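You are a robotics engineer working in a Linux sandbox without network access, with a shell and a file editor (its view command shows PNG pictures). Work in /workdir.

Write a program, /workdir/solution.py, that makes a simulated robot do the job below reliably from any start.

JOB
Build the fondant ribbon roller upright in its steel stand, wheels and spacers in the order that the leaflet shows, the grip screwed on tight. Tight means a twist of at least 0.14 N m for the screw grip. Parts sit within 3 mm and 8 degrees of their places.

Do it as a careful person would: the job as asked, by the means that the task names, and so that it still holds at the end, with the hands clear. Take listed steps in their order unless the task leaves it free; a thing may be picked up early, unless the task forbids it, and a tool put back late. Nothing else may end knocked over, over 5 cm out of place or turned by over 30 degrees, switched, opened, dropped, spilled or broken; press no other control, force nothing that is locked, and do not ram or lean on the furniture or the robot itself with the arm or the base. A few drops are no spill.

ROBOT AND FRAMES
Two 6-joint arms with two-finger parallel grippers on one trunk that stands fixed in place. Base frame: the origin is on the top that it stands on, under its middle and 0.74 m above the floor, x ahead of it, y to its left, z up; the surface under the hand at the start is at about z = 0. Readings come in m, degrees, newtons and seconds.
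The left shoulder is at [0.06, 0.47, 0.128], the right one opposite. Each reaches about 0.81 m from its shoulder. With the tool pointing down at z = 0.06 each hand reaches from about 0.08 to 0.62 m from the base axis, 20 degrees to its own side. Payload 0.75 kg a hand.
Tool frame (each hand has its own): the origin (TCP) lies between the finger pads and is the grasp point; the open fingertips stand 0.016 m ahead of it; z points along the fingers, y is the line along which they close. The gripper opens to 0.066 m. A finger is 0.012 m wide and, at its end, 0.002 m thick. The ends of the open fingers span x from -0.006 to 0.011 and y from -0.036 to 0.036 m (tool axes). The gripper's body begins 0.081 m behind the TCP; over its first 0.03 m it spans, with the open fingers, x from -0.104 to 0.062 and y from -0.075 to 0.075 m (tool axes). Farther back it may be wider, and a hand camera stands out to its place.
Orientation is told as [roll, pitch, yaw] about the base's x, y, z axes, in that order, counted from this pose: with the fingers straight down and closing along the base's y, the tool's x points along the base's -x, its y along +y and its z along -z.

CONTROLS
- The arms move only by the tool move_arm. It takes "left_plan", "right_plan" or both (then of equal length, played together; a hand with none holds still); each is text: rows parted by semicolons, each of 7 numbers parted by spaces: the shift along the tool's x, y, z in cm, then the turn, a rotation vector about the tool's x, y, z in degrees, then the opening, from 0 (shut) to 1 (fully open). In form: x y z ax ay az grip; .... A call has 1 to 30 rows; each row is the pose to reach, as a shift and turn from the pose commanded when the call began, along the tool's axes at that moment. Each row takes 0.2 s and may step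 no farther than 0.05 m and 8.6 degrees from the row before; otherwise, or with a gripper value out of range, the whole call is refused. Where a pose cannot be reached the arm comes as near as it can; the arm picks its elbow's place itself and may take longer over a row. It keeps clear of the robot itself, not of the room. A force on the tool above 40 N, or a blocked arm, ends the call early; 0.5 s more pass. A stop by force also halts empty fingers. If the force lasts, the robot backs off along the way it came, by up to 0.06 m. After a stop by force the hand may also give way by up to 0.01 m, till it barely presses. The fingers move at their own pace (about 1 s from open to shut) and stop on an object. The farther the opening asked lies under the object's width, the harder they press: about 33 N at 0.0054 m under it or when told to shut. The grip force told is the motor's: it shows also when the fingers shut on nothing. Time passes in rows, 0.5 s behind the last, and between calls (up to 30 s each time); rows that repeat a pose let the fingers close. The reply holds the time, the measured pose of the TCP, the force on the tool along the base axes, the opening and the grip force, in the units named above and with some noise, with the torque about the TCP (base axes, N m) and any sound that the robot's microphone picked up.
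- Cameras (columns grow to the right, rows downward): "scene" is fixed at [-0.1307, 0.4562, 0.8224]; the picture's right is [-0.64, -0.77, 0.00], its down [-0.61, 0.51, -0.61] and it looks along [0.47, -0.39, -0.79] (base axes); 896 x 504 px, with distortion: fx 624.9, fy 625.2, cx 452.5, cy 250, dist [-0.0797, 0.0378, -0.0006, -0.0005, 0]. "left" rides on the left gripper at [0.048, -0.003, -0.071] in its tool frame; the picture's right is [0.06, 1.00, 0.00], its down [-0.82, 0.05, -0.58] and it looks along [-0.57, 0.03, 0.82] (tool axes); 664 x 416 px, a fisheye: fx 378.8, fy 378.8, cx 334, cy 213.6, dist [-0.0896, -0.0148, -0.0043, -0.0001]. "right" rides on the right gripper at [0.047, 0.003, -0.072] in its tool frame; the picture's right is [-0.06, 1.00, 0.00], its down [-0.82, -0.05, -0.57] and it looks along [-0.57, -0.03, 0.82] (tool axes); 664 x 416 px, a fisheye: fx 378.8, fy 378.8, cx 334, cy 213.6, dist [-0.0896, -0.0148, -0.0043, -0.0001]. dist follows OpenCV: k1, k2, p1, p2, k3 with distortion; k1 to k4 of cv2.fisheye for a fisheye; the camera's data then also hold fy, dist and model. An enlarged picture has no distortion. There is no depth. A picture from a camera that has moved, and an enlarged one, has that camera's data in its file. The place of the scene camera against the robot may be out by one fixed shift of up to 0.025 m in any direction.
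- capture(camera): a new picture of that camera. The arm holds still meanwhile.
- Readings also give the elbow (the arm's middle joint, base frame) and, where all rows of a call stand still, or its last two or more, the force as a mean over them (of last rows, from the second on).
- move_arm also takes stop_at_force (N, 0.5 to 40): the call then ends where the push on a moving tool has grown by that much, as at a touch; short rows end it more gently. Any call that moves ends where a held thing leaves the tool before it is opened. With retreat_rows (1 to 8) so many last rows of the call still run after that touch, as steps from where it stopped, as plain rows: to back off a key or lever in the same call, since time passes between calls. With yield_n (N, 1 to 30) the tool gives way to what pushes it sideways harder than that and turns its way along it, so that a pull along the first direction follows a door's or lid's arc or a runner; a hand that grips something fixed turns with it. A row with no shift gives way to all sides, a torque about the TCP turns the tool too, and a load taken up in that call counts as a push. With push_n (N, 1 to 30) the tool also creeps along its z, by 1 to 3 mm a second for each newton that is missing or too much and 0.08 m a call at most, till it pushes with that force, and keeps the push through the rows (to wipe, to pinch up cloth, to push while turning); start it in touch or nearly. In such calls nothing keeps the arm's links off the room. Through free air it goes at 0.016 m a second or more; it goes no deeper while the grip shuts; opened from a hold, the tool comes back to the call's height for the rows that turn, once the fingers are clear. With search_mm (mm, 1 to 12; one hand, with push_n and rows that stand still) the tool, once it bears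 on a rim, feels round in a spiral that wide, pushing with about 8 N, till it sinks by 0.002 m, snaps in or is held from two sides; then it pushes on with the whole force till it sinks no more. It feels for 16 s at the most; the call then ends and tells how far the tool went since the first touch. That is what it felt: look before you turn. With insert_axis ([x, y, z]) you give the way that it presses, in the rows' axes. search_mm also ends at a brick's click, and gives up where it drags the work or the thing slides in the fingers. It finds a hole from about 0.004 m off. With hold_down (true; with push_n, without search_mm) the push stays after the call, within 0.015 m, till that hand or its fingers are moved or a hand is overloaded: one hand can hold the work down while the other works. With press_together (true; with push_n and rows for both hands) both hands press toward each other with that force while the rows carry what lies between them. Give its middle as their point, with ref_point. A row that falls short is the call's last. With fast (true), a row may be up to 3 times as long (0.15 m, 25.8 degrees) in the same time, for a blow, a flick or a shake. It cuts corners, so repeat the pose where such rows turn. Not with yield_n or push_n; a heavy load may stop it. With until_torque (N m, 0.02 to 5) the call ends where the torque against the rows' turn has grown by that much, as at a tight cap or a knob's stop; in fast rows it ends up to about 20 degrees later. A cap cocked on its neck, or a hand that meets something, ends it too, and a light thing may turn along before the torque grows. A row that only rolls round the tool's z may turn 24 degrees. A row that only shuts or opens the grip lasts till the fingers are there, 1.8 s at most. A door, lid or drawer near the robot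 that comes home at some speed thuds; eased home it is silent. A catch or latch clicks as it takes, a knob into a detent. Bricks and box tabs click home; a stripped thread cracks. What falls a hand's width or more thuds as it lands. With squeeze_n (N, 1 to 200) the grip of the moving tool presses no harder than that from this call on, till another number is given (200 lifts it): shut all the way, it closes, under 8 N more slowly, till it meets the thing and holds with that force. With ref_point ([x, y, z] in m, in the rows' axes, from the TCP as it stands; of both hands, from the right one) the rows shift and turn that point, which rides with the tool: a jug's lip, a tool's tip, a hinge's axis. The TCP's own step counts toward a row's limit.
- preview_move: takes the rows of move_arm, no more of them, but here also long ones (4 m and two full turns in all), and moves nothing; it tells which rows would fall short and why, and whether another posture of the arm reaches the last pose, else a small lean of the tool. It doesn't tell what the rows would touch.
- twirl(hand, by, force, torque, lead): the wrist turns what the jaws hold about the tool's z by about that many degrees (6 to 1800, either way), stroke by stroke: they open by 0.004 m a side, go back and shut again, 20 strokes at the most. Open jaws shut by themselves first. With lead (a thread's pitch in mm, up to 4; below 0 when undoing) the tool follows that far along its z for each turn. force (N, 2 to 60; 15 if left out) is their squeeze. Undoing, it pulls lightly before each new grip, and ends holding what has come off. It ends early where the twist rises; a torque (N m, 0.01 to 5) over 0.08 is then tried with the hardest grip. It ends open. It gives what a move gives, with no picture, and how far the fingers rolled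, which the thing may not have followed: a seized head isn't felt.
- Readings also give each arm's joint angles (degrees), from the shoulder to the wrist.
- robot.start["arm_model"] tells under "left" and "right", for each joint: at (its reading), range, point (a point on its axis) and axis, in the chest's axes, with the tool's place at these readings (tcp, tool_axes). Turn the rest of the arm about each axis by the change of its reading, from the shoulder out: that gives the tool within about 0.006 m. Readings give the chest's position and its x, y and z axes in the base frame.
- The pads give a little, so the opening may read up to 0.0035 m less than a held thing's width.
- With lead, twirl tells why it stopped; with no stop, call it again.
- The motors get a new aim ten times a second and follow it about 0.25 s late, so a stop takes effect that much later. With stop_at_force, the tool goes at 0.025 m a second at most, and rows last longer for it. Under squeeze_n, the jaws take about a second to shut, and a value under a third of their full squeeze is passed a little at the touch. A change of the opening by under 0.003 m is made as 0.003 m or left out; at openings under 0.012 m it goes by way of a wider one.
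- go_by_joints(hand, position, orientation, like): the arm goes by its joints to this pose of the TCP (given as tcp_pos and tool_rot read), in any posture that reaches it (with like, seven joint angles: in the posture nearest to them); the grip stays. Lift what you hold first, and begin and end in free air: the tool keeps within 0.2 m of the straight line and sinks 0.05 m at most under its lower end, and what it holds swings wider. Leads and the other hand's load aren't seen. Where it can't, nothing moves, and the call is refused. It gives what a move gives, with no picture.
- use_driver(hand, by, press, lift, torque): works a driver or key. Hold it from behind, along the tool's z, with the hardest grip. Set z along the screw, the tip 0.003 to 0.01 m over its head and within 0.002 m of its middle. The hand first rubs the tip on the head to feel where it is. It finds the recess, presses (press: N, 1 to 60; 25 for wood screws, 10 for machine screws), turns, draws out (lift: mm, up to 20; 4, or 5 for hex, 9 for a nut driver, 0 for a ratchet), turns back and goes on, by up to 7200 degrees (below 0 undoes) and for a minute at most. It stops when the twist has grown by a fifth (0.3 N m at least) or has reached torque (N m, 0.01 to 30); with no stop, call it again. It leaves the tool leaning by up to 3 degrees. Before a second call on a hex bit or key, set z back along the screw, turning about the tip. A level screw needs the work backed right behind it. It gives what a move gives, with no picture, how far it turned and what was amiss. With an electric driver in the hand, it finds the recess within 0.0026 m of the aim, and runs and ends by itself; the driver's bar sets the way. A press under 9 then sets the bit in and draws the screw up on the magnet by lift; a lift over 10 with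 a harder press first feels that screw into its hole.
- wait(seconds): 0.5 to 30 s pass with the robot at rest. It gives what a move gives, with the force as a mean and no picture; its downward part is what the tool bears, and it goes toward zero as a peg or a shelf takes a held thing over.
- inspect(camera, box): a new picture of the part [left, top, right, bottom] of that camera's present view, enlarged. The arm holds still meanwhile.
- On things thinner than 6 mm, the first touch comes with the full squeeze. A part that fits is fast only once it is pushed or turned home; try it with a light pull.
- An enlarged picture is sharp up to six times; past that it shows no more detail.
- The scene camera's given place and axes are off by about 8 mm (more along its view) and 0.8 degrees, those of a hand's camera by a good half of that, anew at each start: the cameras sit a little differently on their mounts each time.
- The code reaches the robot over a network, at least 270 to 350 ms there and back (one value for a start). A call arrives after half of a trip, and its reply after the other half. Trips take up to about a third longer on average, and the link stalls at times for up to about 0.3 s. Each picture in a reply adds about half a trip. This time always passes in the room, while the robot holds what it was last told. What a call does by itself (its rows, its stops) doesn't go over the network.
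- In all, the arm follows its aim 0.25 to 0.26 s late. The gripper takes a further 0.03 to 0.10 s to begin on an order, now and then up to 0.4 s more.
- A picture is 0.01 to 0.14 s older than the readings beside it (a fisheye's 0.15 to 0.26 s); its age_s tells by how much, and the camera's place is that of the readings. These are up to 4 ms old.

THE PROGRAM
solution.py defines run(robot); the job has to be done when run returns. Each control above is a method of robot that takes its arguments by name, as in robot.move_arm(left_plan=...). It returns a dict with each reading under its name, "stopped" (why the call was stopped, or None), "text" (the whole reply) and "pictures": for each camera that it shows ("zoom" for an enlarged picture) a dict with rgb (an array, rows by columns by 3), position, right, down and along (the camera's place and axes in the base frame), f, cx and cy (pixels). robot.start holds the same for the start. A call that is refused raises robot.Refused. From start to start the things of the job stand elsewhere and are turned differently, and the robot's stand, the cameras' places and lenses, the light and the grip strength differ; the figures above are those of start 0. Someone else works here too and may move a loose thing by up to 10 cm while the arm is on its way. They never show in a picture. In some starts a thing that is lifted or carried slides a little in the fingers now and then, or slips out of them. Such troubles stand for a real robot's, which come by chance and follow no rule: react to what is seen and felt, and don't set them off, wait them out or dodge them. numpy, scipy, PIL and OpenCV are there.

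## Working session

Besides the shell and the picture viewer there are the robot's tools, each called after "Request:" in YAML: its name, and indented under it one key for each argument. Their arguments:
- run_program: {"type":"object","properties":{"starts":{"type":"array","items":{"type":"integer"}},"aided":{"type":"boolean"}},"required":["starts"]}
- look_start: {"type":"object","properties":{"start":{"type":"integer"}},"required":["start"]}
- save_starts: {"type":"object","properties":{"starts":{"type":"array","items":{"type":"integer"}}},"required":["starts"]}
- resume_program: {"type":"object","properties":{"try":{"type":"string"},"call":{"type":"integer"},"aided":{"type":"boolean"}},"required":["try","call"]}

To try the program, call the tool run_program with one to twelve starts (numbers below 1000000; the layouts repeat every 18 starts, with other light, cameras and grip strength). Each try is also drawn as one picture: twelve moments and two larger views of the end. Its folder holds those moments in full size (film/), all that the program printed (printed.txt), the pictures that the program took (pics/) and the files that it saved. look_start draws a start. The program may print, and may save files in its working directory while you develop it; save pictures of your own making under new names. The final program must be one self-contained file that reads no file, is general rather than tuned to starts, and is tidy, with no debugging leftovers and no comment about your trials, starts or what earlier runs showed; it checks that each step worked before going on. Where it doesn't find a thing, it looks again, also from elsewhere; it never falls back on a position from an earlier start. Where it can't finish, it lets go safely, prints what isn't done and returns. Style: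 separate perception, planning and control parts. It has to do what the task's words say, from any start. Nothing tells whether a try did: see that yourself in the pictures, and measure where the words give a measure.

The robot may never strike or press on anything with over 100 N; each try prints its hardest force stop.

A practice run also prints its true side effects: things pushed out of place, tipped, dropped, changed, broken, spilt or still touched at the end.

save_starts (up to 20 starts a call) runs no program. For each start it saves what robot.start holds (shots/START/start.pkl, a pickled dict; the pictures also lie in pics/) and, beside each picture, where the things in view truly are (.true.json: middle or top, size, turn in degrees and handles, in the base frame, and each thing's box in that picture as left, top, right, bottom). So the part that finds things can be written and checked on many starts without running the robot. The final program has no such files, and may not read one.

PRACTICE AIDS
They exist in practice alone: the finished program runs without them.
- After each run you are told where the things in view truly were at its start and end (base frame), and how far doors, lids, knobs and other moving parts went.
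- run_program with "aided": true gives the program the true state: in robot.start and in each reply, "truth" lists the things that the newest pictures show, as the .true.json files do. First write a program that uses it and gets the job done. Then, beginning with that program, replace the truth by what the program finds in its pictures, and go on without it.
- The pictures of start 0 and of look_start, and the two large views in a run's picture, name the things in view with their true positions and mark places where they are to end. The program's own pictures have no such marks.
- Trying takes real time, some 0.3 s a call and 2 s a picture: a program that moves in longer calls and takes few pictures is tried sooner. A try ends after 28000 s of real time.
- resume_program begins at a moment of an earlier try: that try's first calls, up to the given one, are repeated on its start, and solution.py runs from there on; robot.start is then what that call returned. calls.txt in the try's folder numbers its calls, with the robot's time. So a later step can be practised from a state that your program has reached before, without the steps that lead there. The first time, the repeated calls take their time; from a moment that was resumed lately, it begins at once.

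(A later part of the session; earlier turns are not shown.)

```bash
cd /workdir; cat src/a_head.py src/b_geometry.py src/c_shapes.py src/g_parts.py
```

```text
"""Builds the fondant ribbon roller in its stand with a two-armed robot.

The program has five parts: the parts' shapes and the arms' geometry, perception
(pictures to poses and obstacles), planning (grasps and paths), control (moves on
soft joints) and the job itself. Lengths are in metres and angles in radians,
except where a name or a comment says degrees.
"""
import contextlib
import copy
import functools
import itertools
from collections import namedtuple

import cv2
import numpy as np
from scipy import ndimage
from scipy.optimize import least_squares, minimize
from scipy.spatial import ConvexHull, cKDTree
from scipy.spatial.transform import Rotation

MM = 0.001
DEG = np.pi / 180
UP = np.array([0.0, 0.0, 1.0])


class Trouble(Exception):
    """A step did not work out; the message says what was seen or felt."""


class Stopped(Trouble):
    """The robot ended a move early."""


# ----------------------------------------------------------------------------
# Geometry: poses are 4 x 4 matrices; most functions also take stacks of them
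# ----------------------------------------------------------------------------

FINGERS_DOWN = np.diag([-1.0, 1.0, -1.0])


def about(axis, angle):
    """Rotation about the x (0), y (1) or z (2) axis."""
    angle = np.asarray(angle, float)
    i, j = (axis + 1) % 3, (axis + 2) % 3
    axes = np.zeros(angle.shape + (3, 3))
    axes[..., axis, axis] = 1
    axes[..., i, i] = axes[..., j, j] = np.cos(angle)
    axes[..., j, i] = np.sin(angle)
    axes[..., i, j] = -axes[..., j, i]
    return axes


def rotation(vector):
    return Rotation.from_rotvec(vector).as_matrix()


def rotation_vector(axes):
    return Rotation.from_matrix(axes).as_rotvec()


def frame(place=(0.0, 0.0, 0.0), axes=np.eye(3)):
    place = np.asarray(place, float)
    pose = np.zeros(np.broadcast_shapes(place.shape[:-1], axes.shape[:-2]) + (4, 4))
    pose[..., :3, :3] = axes
    pose[..., :3, 3] = place
    pose[..., 3, 3] = 1
    return pose


def inverse(pose):
    return np.linalg.inv(pose)


def shifted(pose, offset):
    return frame(offset) @ pose


def to_world(pose, points):
    return np.asarray(points) @ pose[:3, :3].T + pose[:3, 3]


def to_local(pose, points):
    return (np.asarray(points) - pose[:3, 3]) @ pose[:3, :3]


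def length(vectors):
    return np.linalg.norm(vectors, axis=-1)


def unit(vectors):
    return vectors / np.maximum(length(vectors), 1e-12)[..., None]


def upright(pose):
    """Whether a pose's z axis is about vertical, either way up."""
    return abs(pose[2, 2]) > np.cos(5 * DEG)


def tool_axes(yaw, tilt=0.0, side=0.0):
    """Fingers down, then leaning by tilt (about the closing line) toward the direction yaw."""
    return about(2, yaw) @ about(1, -np.asarray(tilt)) @ about(0, side) @ FINGERS_DOWN


class Chain:
    """Kinematics of one arm: turn, shoulder, elbow and a three-joint wrist."""

    UPPER_ARM = np.array([0.0596, 0.0, 0.300])
    FOREARM = 0.300
    HAND = 0.1997
    LOW = np.array([-170, -99, 20, -170, 15, -170]) * DEG
    HIGH = np.array([170, 66, 165, 170, 122, 170]) * DEG

    def __init__(self, shoulder):
        self.shoulder = np.asarray(shoulder, float)

    def links(self, joints):
        """The tool's pose, the elbow, the wrist and the six joint axes."""
        turn, lift, bend, roll, pitch, spin = np.moveaxis(joints, -1, 0)
        upper = about(2, turn) @ about(1, lift)
        fore = upper @ about(1, bend)
        cuff = fore @ about(2, roll) @ about(1, pitch)
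        elbow = self.shoulder + upper @ self.UPPER_ARM
        wrist = elbow + fore[..., 2] * self.FOREARM
        tool = frame(wrist + cuff[..., 2] * self.HAND, cuff @ about(2, spin))
        axes = np.stack([UP + 0 * elbow, upper[..., 1], upper[..., 1], fore[..., 2], cuff[..., 1], cuff[..., 2]], -2)
        return tool, elbow, wrist, axes

    def pose(self, joints):
        return self.links(joints)[0]

    def joints(self, pose, stretch=False):
        """Joint angles for a tool pose; where the wrist is out of reach, NaN or those of the stretched arm."""
        axes = pose[..., :3, :3]
        x, y, z = np.moveaxis(pose[..., :3, 3] - axes[..., 2] * self.HAND - self.shoulder, -1, 0)
        upper, fore, span = length(self.UPPER_ARM), self.FOREARM, np.sqrt(x * x + y * y + z * z)
        span = np.minimum(span, upper + fore - 1e-6) if stretch else span
        crank = np.arctan2(self.UPPER_ARM[0], self.UPPER_ARM[2])
        with np.errstate(invalid="ignore"):
            lift = np.arctan2(np.hypot(x, y), z) - np.arccos((upper**2 + span**2 - fore**2) / (2 * upper * span)) - crank
            bend = np.arccos((span**2 - upper**2 - fore**2) / (2 * upper * fore)) + crank
        turn = np.arctan2(y, x)
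        rest = np.swapaxes(about(2, turn) @ about(1, lift + bend), -1, -2) @ axes
        return np.stack([turn, lift, bend, np.arctan2(rest[..., 1, 2], rest[..., 0, 2]),
                         np.arccos(np.clip(rest[..., 2, 2], -1, 1)), np.arctan2(rest[..., 2, 1], -rest[..., 2, 0])], -1)

    def allowed(self, joints, slack=0.0):
        return np.all((joints > self.LOW - slack) & (joints < self.HIGH + slack), axis=-1)

    def jacobian(self, joints):
        """Shift and turn of the tool (rows) for each joint (columns)."""
        tool, elbow, wrist, axes = self.links(joints)
        pivots = np.array([self.shoulder, self.shoulder, elbow, wrist, wrist, wrist])
        return np.vstack([np.cross(axes, tool[:3, 3] - pivots).T, axes.T])

    def load(self, joints):
        """Rough torque of the arm's own weight about each joint, N m."""
        tool, elbow, wrist, axes = self.links(joints)
        hand = tool[..., :3, 3] + tool[..., :3, :3] @ np.array([-0.012, 0.0, -0.1])
        at_wrist = 0.55 * (hand - wrist)
        at_elbow = at_wrist + 1.25 * (wrist - elbow)
        at_shoulder = at_elbow + 1.82 * (elbow - self.shoulder)
        moments = np.stack([at_shoulder, at_shoulder, at_elbow, at_wrist, at_wrist, at_wrist], -2)
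        return np.sum(np.cross(moments, -9.81 * UP) * axes, -1)


# ----------------------------------------------------------------------------
# Shapes of the parts and of the gripper
# ----------------------------------------------------------------------------


class Solid:
    """A convex body, given by its corners."""

    def __init__(self, corners):
        self.corners = np.asarray(corners, float)
        planes = ConvexHull(self.corners).equations
        self.planes = planes[np.unique(planes.round(6), axis=0, return_index=True)[1]]

    def distance(self, points):
        """How far points lie outside (at least); below zero inside."""
        return (points @ self.planes[:, :3].T + self.planes[:, 3]).max(-1)

    def normals(self, points):
        """The outward directions of the faces nearest to points."""
        return self.planes[(points @ self.planes[:, :3].T + self.planes[:, 3]).argmax(-1), :3]

    def surface(self, spacing):
        """Points all over the surface, about spacing apart."""
        points = [self.corners]
        for a, b, c in self.corners[ConvexHull(self.corners).simplices]:
            count = int(max(length(a - b), length(b - c), length(c - a)) / spacing) + 1
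            points.append([a + (i * (b - a) + j * (c - a)) / count for i in range(count + 1) for j in range(count + 1 - i)])
        points = np.vstack(points)
        return points[np.unique(np.floor(points / (0.8 * spacing)), axis=0, return_index=True)[1]]

    def hides(self, points, eye, margin):
        """Whether the body, grown by margin, lies between each point and the eye."""
        start = points @ self.planes[:, :3].T + self.planes[:, 3] - margin
        end = self.planes[:, :3] @ eye + self.planes[:, 3] - margin
        crossing = start / np.where(start == end, 1e-12, start - end)
        enter = np.where(start > 0, crossing, 0).max(-1)
        leave = np.where(end > 0, crossing, 1).min(-1)
        return (enter < leave) & ~np.any((start > 0) & (end > 0), axis=-1)


def block(x, y, z):
    """A box from its ranges in mm."""
    return Solid(np.array(list(itertools.product(x, y, z))) * MM)


def circle(radius, z, count):
    """Points on a level circle, and its direction at each."""
    angles = (np.arange(count) + 0.5) * 2 * np.pi / count
    spokes = np.stack([np.cos(angles), np.sin(angles), 0 * angles], 1)
    return spokes * radius + UP * z, np.cross(UP, spokes)


def segment(start, end, spacing=2.5 * MM):
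    """Points on a straight edge, and its direction at each."""
    count = max(1, int(length(end - start) / spacing))
    shares = (np.arange(count)[:, None] + 0.5) / count
    return start + shares * (end - start), np.tile(unit(end - start), (count, 1))


class Shape:
    """A part made of round and square pieces along its z axis; sizes are given in mm."""

    def __init__(self, solids=()):
        self.solids, self.lines, self.cones, self.fillets = list(solids), [], [], []

    def round(self, width, low, high, top_width=None):
        ends = [(width / 2 * MM, low * MM), ((top_width or width) / 2 * MM, high * MM)]
        self.solids.append(Solid(np.vstack([circle(r, z, 20)[0] for r, z in ends])))
        self.cones.append(ends)
        return self.mark_round(width, low).mark_round(top_width or width, high)

    def square(self, width, low, high):
        half = [-width / 2, width / 2]
        self.solids.append(block(half, half, [low, high]))
        for x, y in itertools.product(half, half):
            self.lines.append(segment(np.array([x, y, low]) * MM, np.array([x, y, high]) * MM))
        return self.mark_square(width, low).mark_square(width, high)

    def rounded_square(self, width, low, high, radius):
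        """A square piece whose upright and lower edges are rounded."""
        feet = circle((width - 2 * radius) / np.sqrt(2) * MM, (low + radius) * MM, 4)[0]
        heads = feet * [1, 1, 0] + UP * high * MM
        bulges = unit(np.array(list(itertools.product((-1, 0, 1), (-1, 0, 1), (-1, 0))))) * radius * MM
        self.solids.append(Solid(np.reshape([feet[:, None] + bulges, heads[:, None] + bulges * [1, 1, 0]], (-1, 3))))
        self.fillets += [(*edge, radius * MM) for k in range(4)
                         for edge in (segment(feet[k], heads[k]), segment(feet[k], feet[k - 1], 0.8 * MM))]
        return self

    def mark_round(self, width, z):
        self.lines.append(circle(width / 2 * MM, z * MM, int(np.clip(1.3 * width, 24, 56))))
        return self

    def mark_square(self, width, z):
        corners = circle(width / np.sqrt(2) * MM, z * MM, 4)[0]
        self.lines += [segment(corners[k - 1], corners[k]) for k in range(4)]
        return self

    def edges(self, eye):
        """Points and directions of all creases, and of the outlines as seen from eye."""
        lines = self.lines + [(points + side * radius * unit(np.cross(directions, points - eye)), directions)
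                              for points, directions, radius in self.fillets for side in (-1, 1)]
        for (r0, z0), (r1, z1) in self.cones:
            slope = (r1 - r0) / (z1 - z0)
            grazing = (r0 + slope * (eye[2] - z0)) / max(np.hypot(eye[0], eye[1]), 1e-9)
            if abs(grazing) < 1 and z1 - z0 > 3 * MM:
                for side in (-1, 1):
                    spoke = about(2, np.arctan2(eye[1], eye[0]) + side * np.arccos(grazing))[:, 0]
                    lines.append(segment(spoke * r0 + UP * z0, spoke * r1 + UP * z1))
        return np.vstack([line[0] for line in lines]), np.vstack([line[1] for line in lines])


# A shape's origin is the middle of its underside; clarity is the share of its edges that a picture usually shows.
Kind = namedtuple("Kind", "name shape hue width height clarity", defaults=[0.75])

BORE = 13.6  # mm, across the mouth of every ring's hole
PEG_SEAT = 0.020  # height at which the rings lie on their peg boards


def wheel(name, hue, width, clarity, tooth=0.0):
    shape = Shape().round(26, 0, 6).round(width - 2 * tooth, 2.2, 3.8).mark_round(BORE, 6)
    return Kind(name, shape.mark_round(width, 3.8) if tooth else shape, hue, width * MM, 6 * MM, clarity)


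def spacer(name, hue, width, height):
    return Kind(name, Shape().round(width, 0, height).mark_round(BORE, height), hue, width * MM, height * MM)


EDGE_WHEEL = wheel("edge wheel", None, 52, 0.53)
STITCH_WHEEL = wheel("stitch wheel", 54, 48.6, 0.41, tooth=2.7)
WAVY_WHEEL = wheel("wavy wheel", 24, 52, 0.55)
WASHER = spacer("washer", None, 34, 4)
NARROW_SPACER = spacer("narrow spacer", 324, 28, 5)
MEDIUM_SPACER = spacer("medium spacer", 224, 28, 10)
WIDE_SPACER = spacer("wide spacer", 120, 28, 19)
RINGS = [EDGE_WHEEL, STITCH_WHEEL, WAVY_WHEEL, WASHER, NARROW_SPACER, MEDIUM_SPACER, WIDE_SPACER]

# The order that the leaflet shows, from the spindle's flange upward.
LEAFLET = [WASHER, EDGE_WHEEL, NARROW_SPACER, STITCH_WHEEL, MEDIUM_SPACER, STITCH_WHEEL,
           NARROW_SPACER, EDGE_WHEEL, WIDE_SPACER, WAVY_WHEEL, WASHER]

PURPLE = 273
SHANK = Shape().rounded_square(22, 0, 58, 3.3)
SPINDLE = Kind("spindle", Shape(SHANK.solids).round(32, 58, 62).round(12, 62, 150.2).round(12, 150.2, 154, 8.2),
               PURPLE, 32 * MM, 154 * MM, 0.6)
GRIP = Kind("screw grip", Shape().round(32, 0, 4).round(27.7, 4, 43).round(27.7, 43, 47.3, 21.8),
            PURPLE, 32 * MM, 48 * MM, 0.55)
STAND = Kind("stand", Shape().square(48.8, 0, 40.5).mark_square(24.2, 40.5), None, 48.8 * MM, 40.5 * MM)
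ROD_TIP = Shape().round(12, -3.8, 0, 8.2)
PEG = Kind("peg", Shape().round(20, 0, 20).round(12, 20, 30), None, 20 * MM, 30 * MM)
MAT = Kind("whatever a loose part lies on", Shape().round(110, -1, 0), None, 110 * MM, 0.0)
ORDER = [SPINDLE] + LEAFLET + [GRIP]
FLANGE_TOP = 62 * MM  # on the spindle, above the end of its shank
BOARD_TOP = 10 * MM
THREAD_PITCH = 2 * MM
SOCKET_FLOOR = 8 * MM  # where the spindle's shank ends in the stand


class Part:
    """A thing of known shape, and where it is believed to be."""

    def __init__(self, kind, pose):
        self.kind, self.pose = kind, pose

    def corners(self):
        return to_world(self.pose, np.vstack([solid.corners for solid in self.kind.shape.solids]))

    def distance(self, points):
        return np.min([solid.distance(to_local(self.pose, points)) for solid in self.kind.shape.solids], 0)


FULL_GAP = 0.066
PAD_X = 3 * MM  # the middle of the finger pads, along the tool's x
PINCH = np.array([PAD_X, 0, 8 * MM])  # where the pads press on a part
FINGERTIP = np.array([[8.6, 2.6, 15.6], [-1.2, 0.06, 16.2]]) * MM  # two corners of the end of a shut finger


def both_fingers(points, gap):
    points = np.asarray(points) + [0, gap / 2, 0]
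    return points, points * [1, -1, 1]


def finger_solids(gap):
    """The two fingers at this opening, in the tool frame."""
    outline = [(x, y, z) for xs, ys, z in [((-1.2, 8.7), (0, 2.7), 16.2), ((-25, 26), (6, 29), -48), ((-20, 20), (6, 30), -81)]
               for x in xs for y in ys]
    return [Solid(points) for points in both_fingers(np.array(outline) * MM, gap)]


def open_finger_edges():
    """The edges of the open fingers that the hand's camera sees against the room."""
    ends = np.array([FINGERTIP[0] / MM, (14.2, 14.3, -12), (8, 0.12, 16.25), FINGERTIP[1] / MM, FINGERTIP[1] / MM, (-11.3, 2.8, -12)])
    shape = Shape()
    shape.lines = [segment(a, b) for points in both_fingers(ends * MM, FULL_GAP) for a, b in zip(points[::2], points[1::2])]
    return shape


HAND_BODY = [block((-23, 23), (-76, 76), (-108, -81)),  # finger rail
             block((-43, 37), (-50, 50), (-110, -98)),  # back plate
             block((20, 65), (-10, 10), (-105, -80)),  # hand camera
             Solid(np.array([(x, y, z) for x, z in [(-40, -88), (-100, -96), (-119, -126), (-75, -150), (-40, -145)]
                             for y in (-29, 29)]) * MM),  # second camera and its bracket
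             block((-45, 28), (-30, 30), (-230, -100))]  # motor and wrist


# ----------------------------------------------------------------------------
# Perception: finding the stand, and parts wherever and however they lie
# ----------------------------------------------------------------------------


def square_outline(width, yaw):
    """Filters for PlanView.lean that answer to the edges of a square (width in mm)."""
    span = np.arange(-int(width), int(width) + 1)
    x, y = np.meshgrid(span, span, indexing="ij")
    u, v = np.abs(x * np.cos(yaw) + y * np.sin(yaw)), np.abs(y * np.cos(yaw) - x * np.sin(yaw))
    band = np.clip(1.7 - np.abs(np.maximum(u, v) - width / 2), 0, 1)
    weight = band * np.sign(u - v) / band.sum()
    return [(weight * twist(2 * yaw)).astype(np.float32) for twist in (np.cos, np.sin)]


def find_stand(views):
    """The stand's pose, from the two squares that its top shows in all views at once; or None."""
    grid = level_grid(*WORK_AREA, STAND.height, MM)
    lean, count = np.zeros((2,) + grid.shape[:2], np.float32), np.ones(grid.shape[:2], np.float32)
    for view in views:
        plan = PlanView(view, STAND.height)
        lean[:, plan.window[0], plan.window[1]] += plan.lean
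        count[plan.window] += plan.valid
    scores, yaws = np.zeros_like(lean)
    for yaw in np.arange(-45, 45, 5) * DEG:
        outer, inner = (sum(cv2.filter2D(part / count, -1, kernel) for part, kernel in zip(lean, square_outline(width, yaw)))
                        for width in (STAND.width / MM, 23.5))
        score = np.maximum(outer, 0) * np.maximum(inner, 0)
        yaws[score > scores], scores = yaw, np.maximum(score, scores)
    fits = [fit_shape(STAND.shape, frame(grid[index] * [1, 1, 0], about(2, yaws[index])), views, freedom((1.5, 1.5, 0), (0, 0, 2)))
            for index in peaks(scores, 31, 0.03)[:3]]
    best = max(fits, key=lambda fit: fit.support, default=None)
    return best.pose if best and best.support > 0.4 else None


def best_views(views, place, count=8):
    """The views that look down on a place most steeply."""
    seeing = [view for view in views if view.sees(place[None], 6 * MM)[0]]
    return sorted(seeing, key=lambda view: unit(place - view.eye)[2])[:count]


def middle_of(kind):
    """The middle of the coloured body of a part, in its own frame."""
    return UP * (FLANGE_TOP if kind is SPINDLE else kind.height) / 2


def fit_shank(pose, view):
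    """Fits the shank's outline with the flange staying put: any turn of the spindle about its axis, and a small tilt."""
    view, flange = view.without_shading(), (Shape().round(30, 58, 62), pose)
    ways = freedom((0.3, 0.3, 0), (2.5, 2.5, 5), pose[:3, :3], pose[:3, 2] * FLANGE_TOP)
    return max((fit_shape(SHANK, pose @ frame(axes=about(2, spin * DEG)), [view], ways, [flange]) for spin in range(-45, 45, 10)),
               key=lambda fit: fit.support)


def refit(kind, pose, views, slack=1.5, others=()):
    """Fits a part that rests at about this pose; slack is the shift to expect, in mm."""
    if upright(pose):
        straight_up = frame(pose[:3, 3], about(2, np.arctan2(pose[1, 0], pose[0, 0])) @ about(0, np.pi * (pose[2, 2] < 0)))
        return fit_shape(kind.shape, straight_up, views, freedom((slack, slack, 0)), others)
    level = about(2, np.arctan2(pose[1, 2], pose[0, 2]))
    solid = len(views) > 1
    return fit_shape(kind.shape, pose, views, freedom((slack, slack, 0.3 + solid), (0, 1 + 2 * solid, 2), level), others)


LIKELY, PLAUSIBLE = 0.5, 0.4  # the least likeness at which a part counts as seen: anywhere, and where it is expected


def likeness(kind, fit, views, others=()):
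    """How well both the edges and the colour bear out a fit; about 1 where the part is really there."""
    return fit.support / kind.clarity * min(colour_share(kind, fit.pose, views, others) / 0.7, 1)


def fit_in_hand(kind, held, view, others):
    """Fits a held part, which may have slid along the pads or turned about the line between them."""
    def fit_from(x=0.0, z=0.0, turn=0.0):
        pose = view.tool @ frame(PINCH + [x * MM, 0, z * MM], about(1, turn * DEG)) @ frame(-PINCH) @ held
        ways = freedom((2, 0.5, 1.5), (1.5, 4, 0), view.tool[:3, :3], to_world(view.tool, PINCH) - pose[:3, 3])
        return fit_shape(kind.shape, pose, [view], ways, others)

    def merit(fit):
        return likeness(kind, fit, [view], others) * min(fit.count / max(0.8 * near.count, 1), 1)

    near = fit_from()
    if merit(near) > 0.85:
        return near
    far = max((fit_from(*slide) for slide in itertools.product((-6, 0, 6), (-5, 0, 5, 10), (-14, 0, 14))), key=merit)
    return far if merit(far) > merit(near) + 0.1 else near


class Patch:
    """The colour of a kind of part round a place, redrawn on a card that faces the camera, one pixel a millimetre."""

    HALF = 50

    def __init__(self, view, kind, place):
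        self.kind, self.eye, self.range, along = kind, view.eye, length(place - view.eye), unit(place - view.eye)
        right = unit(np.cross(view.pose[:3, 1], along))
        self.axes = np.c_[right, np.cross(along, right), along]
        span = np.arange(-self.HALF, self.HALF + 1) * MM
        points = place + span[None, :, None] * right + span[:, None, None] * self.axes[:, 1]
        self.valid = view.sample(view.clear_mask, points, cv2.INTER_NEAREST).astype(np.float32)
        self.colour = view.sample(view.tinted(kind.hue), points) * self.valid

    def overlap(self, pose):
        """The coloured area within the outline of the part's coloured pieces, and that outline's whole area."""
        pieces = [(solid, 1.0) for solid in self.kind.shape.solids]
        if self.kind is SPINDLE:
            pieces = pieces[:2] + [(pieces[2][0], 0.0)] * int(to_local(pose, self.eye)[2] > FLANGE_TOP)
        mask = np.zeros(self.valid.shape, np.float32)
        for solid, coloured in pieces:
            local = (to_world(pose, solid.corners) - self.eye) @ self.axes
            pixels = local[:, :2] / np.maximum(local[:, 2:], 0.01) * self.range / MM + self.HALF
            pixels -= 0.6 * unit(pixels - pixels.mean(0))
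            cv2.fillConvexPoly(mask, cv2.convexHull(np.int32(pixels * 16)), coloured, shift=4)
        return np.vdot(mask, self.colour), np.vdot(mask, self.valid)


# How parts come to rest, other than rings on their faces: the lean of the z axis, and the height of the middle.
RESTS = {SPINDLE: [(88 * DEG, 15 * MM), (0, 31 * MM), (0, 31 * MM + BOARD_TOP), (88 * DEG, 20 * MM + BOARD_TOP)],
         GRIP: [(93 * DEG, 15 * MM), (93 * DEG, 15 * MM + BOARD_TOP), (0, 24 * MM), (np.pi, 24 * MM)],
         **{kind: [(90 * DEG, 14 * MM), (90 * DEG, 14 * MM + BOARD_TOP)] for kind in (NARROW_SPACER, MEDIUM_SPACER, WIDE_SPACER)}}


def match_outline(kind, lean, place, patches):
    """The pose near a resting one in which a part's outline best covers the patches' colour, and the coloured share of it."""
    lying = 0 < lean < np.pi

    def pose_of(values):
        tip, rise = np.tanh(values[3:] / 4) * lying
        axes = about(2, values[0] * 15 * DEG) @ about(1, lean + tip * 20 * DEG)
        return frame(place + np.r_[values[1:3] * 5, rise * 12] * MM, axes) @ frame(-middle_of(kind))

    def areas(values):
        return np.mean([patch.overlap(pose_of(values)) for patch in patches], 0)

    def loss(values):
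        coloured, whole = areas(values)
        return whole - 2 * coloured + 4 * np.sum(values[3:]**2)

    turns = np.arange(0, 24, 2) if lying else np.arange(0, 6, 2)
    starts = [min((np.array([turn, 0, 0, 0, 0.0]) for turn in turns), key=loss)]
    starts += [starts[0] + [12, 0, 0, 0, 0]] * int(lying)
    best = min((minimize(loss, start, method="Nelder-Mead", options=dict(
        initial_simplex=np.vstack([start, start + np.eye(5)]), xatol=0.1, fatol=2, maxfev=150)) for start in starts),
        key=lambda result: result.fun)
    coloured, whole = areas(best.x)
    return pose_of(best.x), coloured / max(whole, 1)


def fits_by_colour(kind, views, known):
    """Fits of a part in its resting poses, wherever the views agree on its colour, away from known parts."""
    for lean, height in RESTS.get(kind, []):
        grid = level_grid(*WORK_AREA, height, 3 * MM)
        valid = np.array([view.sample(view.clear_mask, grid, cv2.INTER_NEAREST) for view in views], np.float32)
        colour = np.array([view.sample(view.tinted(kind.hue), grid) for view in views]) * valid
        votes = ndimage.gaussian_filter(colour.sum(0) / (valid.sum(0) + 0.3), 2.5)
        for index in [index for index in peaks(votes, 13, 0.3) if not any(part.distance(grid[index]) < 0 for part in known)][:5]:
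            seeing = [view for view, seen in zip(views, valid) if seen[index]]
            seeing = seeing[::-1][::len(seeing) // 9 + 1]
            if len(seeing) > 1:
                pose, share = match_outline(kind, lean, grid[index], [Patch(view, kind, grid[index]) for view in seeing])
                if share > 0.45:
                    yield refit(kind, pose, seeing)


def hole_rays(view, kind):
    """The directions in which a view shows what may be the hole of such a ring."""
    plan = PlanView(view, BOARD_TOP + kind.height)
    colour, radius = tint(plan.rgb, kind.hue) * plan.valid, kind.width / 2 / MM
    rim = 0.5 + plan.roundness(radius) if kind.hue is None else 1 - band_mean(colour, radius + 3, radius + 7)
    score = np.clip(plan.roundness(BORE / 2), 0, 1) * np.clip(rim, 0, 1) * band_mean(colour, 8.5, 12)**2
    return [unit(plan.points[index] - view.eye) for index in peaks(score, 15, 0.12)[:16]]


def crossings(eyes, rays):
    """Points above the top that several rays pass closely, those with the most rays first."""
    i, j = np.nonzero(np.triu(rays @ rays.T < np.cos(12 * DEG)))
    across = np.cross(np.cross(rays[i], rays[j]), rays[j])
    points = eyes[i] + rays[i] * (np.sum((eyes[j] - eyes[i]) * across, 1) / np.sum(rays[i] * across, 1))[:, None]
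    points = points[(length(np.cross(points - eyes[j], rays[j])) < 2.5 * MM) & (np.abs(points[:, 2] - 0.08) < 0.085)]
    votes = np.exp(-(length(np.cross(points[:, None] - eyes, rays)) / (2.5 * MM))**2).sum(1)
    found = []
    for point in points[np.argsort(-votes)][:np.sum(votes > 2)]:
        if all(length(point - other) > 0.015 for other in found):
            found.append(point)
    return found


def fits_by_hole(kind, views, known):
    """Fits of a ring, flat or leaning, wherever the views agree on a hole in its colour, away from known parts."""
    sightings = np.reshape([(view.eye, ray) for view in views for ray in hole_rays(view, kind)], (-1, 2, 3))
    holes = [hole for hole in crossings(*sightings.swapaxes(0, 1)) if not any(part.distance(hole) < 3 * MM for part in known)]
    tilts = [(0, 0)] + [(tilt, yaw) for tilt, count in ((16, 6), (32, 10), (48, 14)) for yaw in np.arange(count) * 360 / count]
    for hole in holes[:8]:
        seeing = best_views(views, hole, 6)
        poses = [frame(hole, about(2, yaw * DEG) @ about(1, tilt * DEG)) @ frame(-UP * kind.height) for tilt, yaw in tilts]
        if seeing and max(colour_share(kind, pose, seeing) for pose in poses[:7]) > 0.4:
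            fit = max((fit_shape(kind.shape, pose, seeing[::2], freedom((1, 1, 1.5), (5, 5, 0))) for pose in poses),
                      key=lambda fit: likeness(kind, fit, seeing))
            yield fit_shape(kind.shape, fit.pose, seeing, freedom((1, 1, 1.5), (3, 3, 0)))


def settled(kind, pose):
    """A ring that was found about flat on the top, a board or a peg lies exactly so."""
    level = min((0, BOARD_TOP, PEG_SEAT), key=lambda level: abs(pose[2, 3] - level))
    return frame(np.r_[pose[:2, 3], level]) if kind in RINGS and upright(pose) and abs(pose[2, 3] - level) < 3 * MM else pose


def find_parts(wanted, guesses, views, fixed):
    """As many parts of the wanted kinds as the views show: where guessed if they lie there, else anywhere."""
    found = []

    def missing(kind):
        return wanted.count(kind) - sum(part.kind is kind for part in found)

    def accept(kind, fits, others=()):
        rated = [(likeness(kind, fit, seeing, others), settled(kind, fit.pose)) for fit in fits
                 for seeing in [best_views(views, to_world(fit.pose, middle_of(kind)))] if seeing]
        for score, pose in sorted(rated, key=lambda entry: -entry[0]):
            trace("rate", kind=kind.name, score=score, at=pose[:3, 3] / MM, z=pose[:3, 2], quiet=True)
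            middle = to_world(pose, middle_of(kind))
            taken = any(part.distance(middle) < (0.25 * kind.width if part.kind is kind else 0) for part in found)
            if missing(kind) > 0 and score > LIKELY and not taken:
                found.append(Part(kind, pose))

    for guess in guesses:
        seeing, others = best_views(views, to_world(guess.pose, middle_of(guess.kind))), shapes_near(guess, fixed)
        if seeing:
            accept(guess.kind, [refit(guess.kind, guess.pose, seeing, others=others)], others)
    for kind in dict.fromkeys(wanted):
        if missing(kind):
            holes = fits_by_hole(kind, views, fixed + found) if kind in RINGS else []
            accept(kind, [*holes, *fits_by_colour(kind, views, fixed + found)])
    return found


def shapes_near(part, parts):
    """Shapes and poses of those parts that may hide this one."""
    return [(other.kind.shape, other.pose) for other in parts if other is not part and other.kind is not STAND
            and length(other.pose[:2, 3] - part.pose[:2, 3]) < 0.12 and other.corners()[:, 2].max() > part.pose[2, 3] + 3 * MM]
```

```bash
cd /workdir; cat src/k_room.py src/m_paths.py src/n_looks.py dev/harness.py dev/mk.sh dev/ed.py
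```

```text
# ----------------------------------------------------------------------------
# Planning: the room that the hands have
# ----------------------------------------------------------------------------


def disk(radius):
    span = np.arange(-int(radius), int(radius) + 1)
    return (np.hypot(span[:, None], span) <= radius + 0.3).astype(np.uint8)


def carried(poses, points):
    """Points of the tool frame at each of many tool poses."""
    return np.einsum("pij,nj->pni", poses[:, :3, :3], points) + poses[:, None, :3, 3]


@functools.lru_cache
def finger_points(gap):
    return np.vstack([points for solid in finger_solids(gap)
                      for points in (solid.surface(14 * MM), [p for p in solid.surface(4 * MM) if p[2] > -8 * MM])])


BODY_POINTS = np.vstack([solid.surface(16 * MM) for solid in HAND_BODY])


class HeightMap:
    """The height of whatever stands on the top, grown by a series of margins."""

    CELL = 2 * MM
    CORNERS = WORK_AREA + [[-0.2], [0.2]]
    MARGINS = np.array([0, 2, 4, 7, 10, 14, 20, 28]) * MM
    ROBOT = [((0.0, 0.0), 0.05, 0.6), ((0.06, 0.47), 0.10, 0.16), ((0.06, -0.47), 0.10, 0.16)]  # place, radius, height

    def __init__(self, clutter, parts):
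        self.top = np.zeros(np.int32((self.CORNERS[1] - self.CORNERS[0]) / self.CELL), np.float32)
        np.maximum.at(self.top, self.cells(clutter), clutter[:, 2])
        self.top = cv2.dilate(self.top, disk(1))
        for place, radius, height in self.ROBOT:
            self.add_column(circle(radius, height, 20)[0] + [*place, 0])
        for part in parts:
            for solid in part.kind.shape.solids:
                self.add_column(to_world(part.pose, solid.corners))
        self.levels = [cv2.dilate(self.top, disk(margin / self.CELL)) + margin for margin in self.MARGINS]

    def cells(self, points):
        index = np.clip(np.rint((points[..., :2] - self.CORNERS[0]) / self.CELL).astype(int), 0, np.array(self.top.shape) - 1)
        return index[..., 0], index[..., 1]

    def add_column(self, corners):
        column = np.zeros_like(self.top)
        outline = cv2.convexHull(np.int32((corners[:, 1::-1] - self.CORNERS[0, ::-1]) / self.CELL * 16))
        self.top = np.maximum(self.top, cv2.fillConvexPoly(column, outline, float(corners[:, 2].max()), shift=4))

    def room(self, points):
        """For each set of points, the widest margin that all of them keep; below zero if they keep none."""
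        rows, columns = self.cells(points)
        room, clear = np.full(len(points), -MM), np.arange(len(points))
        for margin, level in zip(self.MARGINS, self.levels):
            clear = clear[np.all(points[clear, :, 2] > level[rows[clear], columns[clear]], 1)]
            room[clear] = margin
        return room

    def rooms(self, chain, joints, gap, load=None):
        """The room of the fingers (with the points of a load), and that of the hand's body and the arm."""
        tools, elbows, wrists, _ = chain.links(joints)
        shares = np.linspace(0, 1, 8)[:, None, None]
        links = np.concatenate([elbows + shares * (wrists - elbows), elbows + shares / 3 * (chain.shoulder - elbows)])
        arm_clear = self.room(links.swapaxes(0, 1) - 0.03 * UP) >= self.MARGINS[-1]
        fingers = finger_points(round(gap, 3))
        return (self.room(carried(tools, fingers if load is None else np.vstack([fingers, load]))),
                np.where(arm_clear, self.room(carried(tools, BODY_POINTS)), -MM))

    def free_spots(self, radius):
        """Places on the bare top in front of the robot with nothing within radius, the roomiest first."""
        taken = cv2.morphologyEx(np.uint8(self.top > 0), cv2.MORPH_CLOSE, disk(8))
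        space = ndimage.distance_transform_edt(~ndimage.binary_fill_holes(taken)) * self.CELL
        places = level_grid((0.06, -0.36), (0.50, 0.37), 0, 0.02).reshape(-1, 3)
        spots = []
        for place in places[np.argsort(-space[self.cells(places)])]:
            if space[self.cells(place)] > radius and all(length(place - spot) > 0.05 for spot in spots):
                spots.append(place)
        return spots[:14]


class Scene:
    """All that is known to stand on the top."""

    def __init__(self, stand):
        self.stand, self.axis = Part(STAND, stand), shifted(stand, UP * SOCKET_FLOOR)
        self.built, self.loose, self.pegs, self.clutter = [], [], [], np.zeros((0, 3))

    def seat(self):
        """The pose of the next part when it is in its place."""
        return shifted(self.axis, UP * sum(FLANGE_TOP if part.kind is SPINDLE else part.kind.height for part in self.built))

    def tip(self):
        return to_world(self.axis, UP * SPINDLE.height)

    def on_axis(self, part):
        return part.pose[2, 2] > np.cos(8 * DEG) and length(part.pose[:2, 3] - self.axis[:2, 3]) < 4 * MM

    def add_built(self, part):
        part.pose = self.seat()
        self.loose.remove(part)
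        self.built.append(part)

    def parts(self):
        return [self.stand] + self.built + self.loose

    def update(self, loose, points):
        """Takes over newly found loose parts, and as clutter the points that no known thing explains."""
        self.loose = loose
        self.pegs = [peg for peg in self.pegs if all(part.distance(peg.pose[:3, 3] + UP * PEG_SEAT) > 5 * MM for part in loose)]
        self.pegs += [Part(PEG, frame(part.pose[:3, 3] * [1, 1, 0])) for part in loose if self.on_peg(part)]
        for part in self.parts() + self.pegs:
            distance, smear = part.distance(points), 0.035 if part.kind in RINGS else 0.02
            apart = (distance > smear) | (points[:, 2] > part.corners()[:, 2].max() + 8 * MM) | (points[:, 2] < 1.5 * BOARD_TOP)
            points = points[(distance > 8 * MM) & apart]
        low = points[:, 2] < 2 * BOARD_TOP
        points[low, 2] = BOARD_TOP / 2  # a fingertip may graze a board, if there is no better way
        self.clutter = np.vstack([self.without_specks(points[low], 0), self.without_specks(points[~low], 0.025)])

    def without_specks(self, points, smear):
        """Leaves out patches that are small, or that are only the smear which stereo draws round a known part."""
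        cells = tuple(np.int32((points[:, :2] - HeightMap.CORNERS[0]) / (6 * MM)).T)
        taken = np.zeros(np.max(cells, 1, initial=0) + 1, bool)
        taken[cells] = True
        patch = ndimage.label(taken, np.ones((3, 3)))[0][cells]
        apart = np.all([part.distance(points) > smear for part in self.parts()], 0)
        return points[np.bincount(patch, apart)[patch] > 25]

    @staticmethod
    def on_peg(part):
        return part.kind in RINGS and upright(part.pose) and part.pose[2, 3] == PEG_SEAT

    def heights(self, without=None):
        return HeightMap(self.clutter, [part for part in self.parts() + self.pegs if part is not without])

    def heights_for_taking(self, part):
        """The heights with the ground under a ring that is off its peg: the fingers cannot reach below it."""
        things = self.parts() + self.pegs
        if part.kind in RINGS and not self.on_peg(part):
            things.append(Part(MAT, frame([*part.pose[:2, 3], max(part.corners()[:, 2].min() - MM, 0)])))
        return HeightMap(self.clutter, things)


# ----------------------------------------------------------------------------
# Planning: paths
# ----------------------------------------------------------------------------


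def eased(count):
    """Shares of a way that start and end gently."""
    shares = np.arange(1, count + 1) / count
    return 0.35 * shares + 0.65 * (1 - np.cos(np.pi * shares)) / 2


def strides(chain, path):
    """How far the tool goes in each step of a path of joint angles, counting a radian of its turn as 0.3 m."""
    poses = chain.pose(path)
    steps = inverse(poses[:-1]) @ poses[1:]
    return np.maximum(length(steps[:, :3, 3]), 0.3 * length(rotation_vector(steps[:, :3, :3])))


def straight(chain, start, end, step):
    """Joint angles for a straight move of the tool, about step a row."""
    turn = rotation_vector(end[:3, :3] @ start[:3, :3].T)
    shares = eased(int(max(length(end[:3, 3] - start[:3, 3]), 0.3 * length(turn)) / step) + 1)[:, None]
    return chain.joints(frame(start[:3, 3] + shares * (end[:3, 3] - start[:3, 3]), rotation(shares * turn) @ start[:3, :3]))


def sweep(chain, corners, step=0.028):
    """Joint angles for a move through the given joint angles, with the tool going about step a row."""
    fine = np.vstack([np.linspace(a, b, 12) for a, b in zip(corners, corners[1:])])
    way = np.r_[0, np.cumsum(strides(chain, fine))]
    wanted = eased(int(way[-1] / step) + 2) * way[-1]
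    return np.stack([np.interp(wanted, way, joint) for joint in fine.T], 1)


def helix(chain, start, axis, angle):
    """Joint angles for screwing the tool down, clockwise from above, about the z axis of a pose."""
    angles = np.linspace(0, angle, int(abs(angle) / (8 * DEG)) + 2)[1:]
    return chain.joints(axis @ frame(np.outer(-angles / (2 * np.pi) * THREAD_PITCH, UP), about(2, -angles)) @ inverse(axis) @ start)


def raised(chain, pose, rise, slack=0.0):
    """Joint angles for the tool higher up; out of reach, it leans, then comes nearer to the shoulder. None if nothing helps."""
    inward = unit((chain.shoulder - pose[:3, 3]) * [1, 1, 0])
    yielding = np.arange(40)[:, None]
    axes = rotation(np.cross(UP, inward) * np.minimum(yielding, 12) * DEG) @ pose[:3, :3]
    joints = chain.joints(frame(pose[:3, 3] + UP * rise + inward * np.maximum(yielding - 12, 0) * 0.01, axes))
    return next(iter(joints[chain.allowed(joints, slack) & (joints[:, 2] > 28 * DEG)]), None)


def route(chain, heights, start, end, gap, load=None):
    """A path of joint angles between two postures, rising over whatever is in the way, or going round by the front."""
    def above(joints):
        higher = [raised(chain, chain.pose(joints), rise) for rise in (0.04, 0.08, 0.13, 0.19, 0.25)]
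        return [joints] + [each for each in higher if each is not None]

    def rooms(corners):
        return np.minimum(*heights.rooms(chain, sweep(chain, corners, 0.012), gap, load))

    def cost(corners):
        return np.sum(np.interp(rooms(corners) / MM, [-1, 4, 10, 20, 28], [200, 30, 5, 0.5, 0]) + 0.25)

    front = np.r_[chain.joints(frame([0.27, chain.shoulder[1] / 2, 0.28], tool_axes(0)))[:5], (start[5] + end[5]) / 2]
    for detour in ([], [front]):
        corners = min(([start, up, *detour, down, end] for up in above(start) for down in above(end)), key=cost)
        if np.trim_zeros(rooms(corners) >= 0).all():
            return sweep(chain, corners)
    raise Trouble("the arm has no free way")


# ----------------------------------------------------------------------------
# Planning: where to look from
# ----------------------------------------------------------------------------

SIGHT = np.array([-np.sin(27 * DEG), 0, np.cos(27 * DEG)])  # the middle of the camera's clear view, in the tool frame

# Survey stations of the left arm (mirrored for the right one): the aim's offset from the middle of the work,
# and the tool's yaw, tilt and side lean in degrees. They differ widely so that they pin down the arm's errors.
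STATIONS = [(0.0, -0.09, -110, 7, 4), (0.03, 0.21, -81, -16, -11), (-0.02, -0.1, -82, -16, 18),
            (0.12, 0.11, -102, 20, -14), (0.01, 0.1, 10, 4, -7), (0.0, -0.15, 41, -28, -1)]

# Where to look as well, a row at a time, while something is missing: aims on the top, and the tool's yaw.
FURTHER_LOOKS = [[(x, y, yaw) for y in ys for x in (0.42, 0.2, 0.0)] for yaw in (-45, 30) for ys in ((0.3, 0.1), (-0.1, -0.3))]


def station_postures(arm, middle, station):
    """Two postures a sidestep apart, high over everything, that look at a station's aim; none if out of reach."""
    dx, dy, yaw, tilt, side = station
    axes = tool_axes(arm.outward * yaw * DEG, tilt * DEG, arm.outward * side * DEG)
    sight = axes @ SIGHT
    place = middle + [dx, arm.outward * dy, 0] - sight * 0.33 / max(-sight[2], 0.6) - axes @ arm.calibration.mount[:3, 3]
    place = np.array([min(place[0], 0.42), place[1], max(place[2], 0.245)])
    for _ in range(30):
        joints = arm.chain.joints(frame(place + np.outer([-0.022, 0.022], axes[:, 1]), axes))
        if arm.chain.allowed(joints).all() and np.all(joints[:, 2] > 30 * DEG) and length(place[:2]) > 0.2:
            return list(joints)
        place[:2] += 0.012 * unit([0.25, 0.42 * arm.outward] - place[:2])
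    return []


def parking_posture(arm):
    return arm.chain.joints(frame([0.26, 0.5 * arm.outward, 0.30], tool_axes(0)))


def lookout(arm, heights, tool, rises, points, hold=None):
    """The posture, a little above and beside a tool pose, from which the camera sees points best, past a held part."""
    ahead, options = unit(tool[:3, 0] * [1, 1, 0]), []
    for rise, aside in itertools.product(rises, np.arange(-15, 16) * 4 * MM):
        joints = raised(arm.chain, shifted(tool, ahead * aside), rise)
        if joints is not None:
            view = arm.outlook(joints)
            seen = view.shows(points, Shape(), tool, [(hold.part.kind.shape, view.tool @ hold.held)] if hold else [])
            cramped = np.min(heights.rooms(arm.chain, joints[None], arm.width(), hold and hold.load())) < 4 * MM
            options.append((min(seen.mean(), 0.92) - 3 * np.hypot(rise, aside) - cramped, joints))
    if not options:
        raise Trouble(f"the {arm.side} arm cannot reach over the place")
    return max(options, key=lambda option: option[0])[1]


import pickle as _pk, time as _tm, os as _os, traceback as _tb
np.set_printoptions(linewidth=200,suppress=True,precision=1)
_R=None; _N=[0]; _OUT=[]
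def _say(s): _OUT.append(s); open('trace.txt','a').write(s+'\n')
class _P(_pk.Pickler):
    def persistent_id(s,o):
        if isinstance(o,Logged): return ('robot',)
        if isinstance(o,type) and globals().get(o.__name__) is o and o.__module__==Job.__module__: return ('g',o.__name__)
        if isinstance(o,(Kind,Grasp)): return next((('g',k) for k,v in globals().items() if v is o),None)
class _U(_pk.Unpickler):
    def persistent_load(s,p): return _R if p[0]=='robot' else globals()[p[1]]
def checkpoint(job,tag,extra={}):
    for a in job.arms: a.reply={k:v for k,v in a.reply.items() if k!='pictures'}
    n=_R.base+_R.calls(); _P(open(f'ck_{n}_{tag}.pkl','wb')).dump((job,extra,n,_R.st)); _say(f'== {tag} call {n} t={_R.t:.0f}')
def trace(tag,view=None,kind=None,fit=None,before=None,others=(),**kw):
    s=''
    if tag=='trouble':
        import sys; _say(f'!! {sys.exc_info()[1]} @{[f.name for f in _tb.extract_tb(sys.exc_info()[2])][1:]}'); return checkpoint(kw['job'],'trouble')
    if tag=='rate':
        if not .3<kw['score']<.75: return
        kw['kind']=kind; del kw['quiet']
    if view is not None:
        shape=getattr(kind,'shape',kind); lk=likeness(kind,fit,[view],others) if kind in ORDER else fit.support
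        _N[0]+=1; d=fit.pose@inverse(before)
        s=f'#{_N[0]} c{_R.base+_R.calls()} {getattr(kind,"name","")[:6]} lk {lk:.2f} sup {fit.support:.2f}/{fit.count} moved {(fit.pose[:3,3]-before[:3,3])/MM} {rotation_vector(d[:3,:3])/DEG}'
        P=view.project(EdgeSearch(shape,fit.pose,[view],.002,others).points); P=P if len(P) else view.project(fit.pose[:3,3])[None]
        c=(P.min(0)+P.max(0))/2; r=max((P.max(0)-P.min(0)).max()*.75,45); k=150/r
        im=cv2.warpAffine(view.rgb,np.array([[k,0,150-k*c[0]],[0,k,150-k*c[1]]]),(300,300),flags=cv2.INTER_CUBIC)
        for u,v in (P-c)*k+150: cv2.circle(im,(int(round(u)),int(round(v))),1,(255,0,0),-1)
        cv2.putText(im,f'{_N[0]} {tag} {lk:.2f}',(3,14),0,.5,(0,160,0),2); cv2.imwrite(f'tr_{_N[0]:03d}.jpg',im[...,::-1])
        _R.note(tag,n=_N[0],kind=getattr(kind,'name',''),pose=fit.pose,before=before,tool=view.tool,cam=view.pose,support=fit.support,lk=lk,count=fit.count)
    _say(f' {tag} {s} '+' '.join(f'{k}={round(v,4) if isinstance(v,float) else v}' for k,v in kw.items()).replace('array',''))
class Logged:
    def __init__(s,r): s._r=r; s.start=r.start; s.Refused=r.Refused; s.st=s.strip(r.start); s.log=[('start',{},s.st)]; s.t=0; s.base=0
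    def strip(s,r):
        d={k:v for k,v in r.items() if k!='pictures'}
        d['pictures']={c:{k:v for k,v in p.items() if k!='rgb'} for c,p in r.get('pictures',{}).items()}
        return d
    def calls(s): return sum(e[0] not in('note','start') for e in s.log)
    def note(s,tag,**kw): s.log.append(('note',dict(tag=tag,**kw),{'pictures':{}}))
    def save(s): _pk.dump(s.log,open('log.pkl','wb'))
    def __getattr__(s,name):
        def f(**kw):
            t=_tm.time(); r=getattr(s._r,name)(**kw); d=s.strip(r); d['real']=_tm.time()-t; s.t=d.get('t',s.t); s.log.append((name,kw,d))
            if d.get('stopped'): _say(f'   stop c{s.base+s.calls()} {name}: {d["stopped"]}')
            snd=[l for l in d.get('text','').split('\n') if 'sound' in l or 'heard' in l]
            if snd: _say(f'   c{s.base+s.calls()} {snd}')
            if s.t>TLIMIT: raise KeyboardInterrupt
            return r
        return f
TLIMIT=1900
def restore(path):
    job,extra,n,st=_U(open(path,'rb')).load(); _R.base=n; _R.st=st; _R.log[0]=('start',{},st); return job,extra
def run(robot):
    global _R
    cv2.setNumThreads(1); _R=Logged(robot)
    try: dev_run(_R)
    except BaseException: print(_tb.format_exc()[-500:]); _say(_tb.format_exc())
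    finally: _R.save(); print('cpu',round(_tm.process_time()),'t',_R.t)
def dev_run(robot):
    job=restore(RESUME)[0] if RESUME else Job(robot)
    for k in range(FIRST,min(LAST,len(ORDER))+1):
        job.reach_stage(k); checkpoint(job,str(k))
    job.withdraw(); print('DONE')
#!/bin/bash
# usage: mk.sh [first last resume-file extra.py]
cd /workdir
{ cat src/[a-y]_*.py dev/harness.py; echo "FIRST,LAST,RESUME=${1:-0},${2:-99},'${3}'"; [ -n "$4" ] && cat $4; } > solution.py
python -m py_compile solution.py
def sub(f,a,b,cnt=1):
    f='/workdir/'+f if not f.startswith('/') else f
    s=open(f).read(); assert a in s,(f,a); open(f,'w').write(s.replace(a,b) if cnt==0 else s.replace(a,b,cnt))
```

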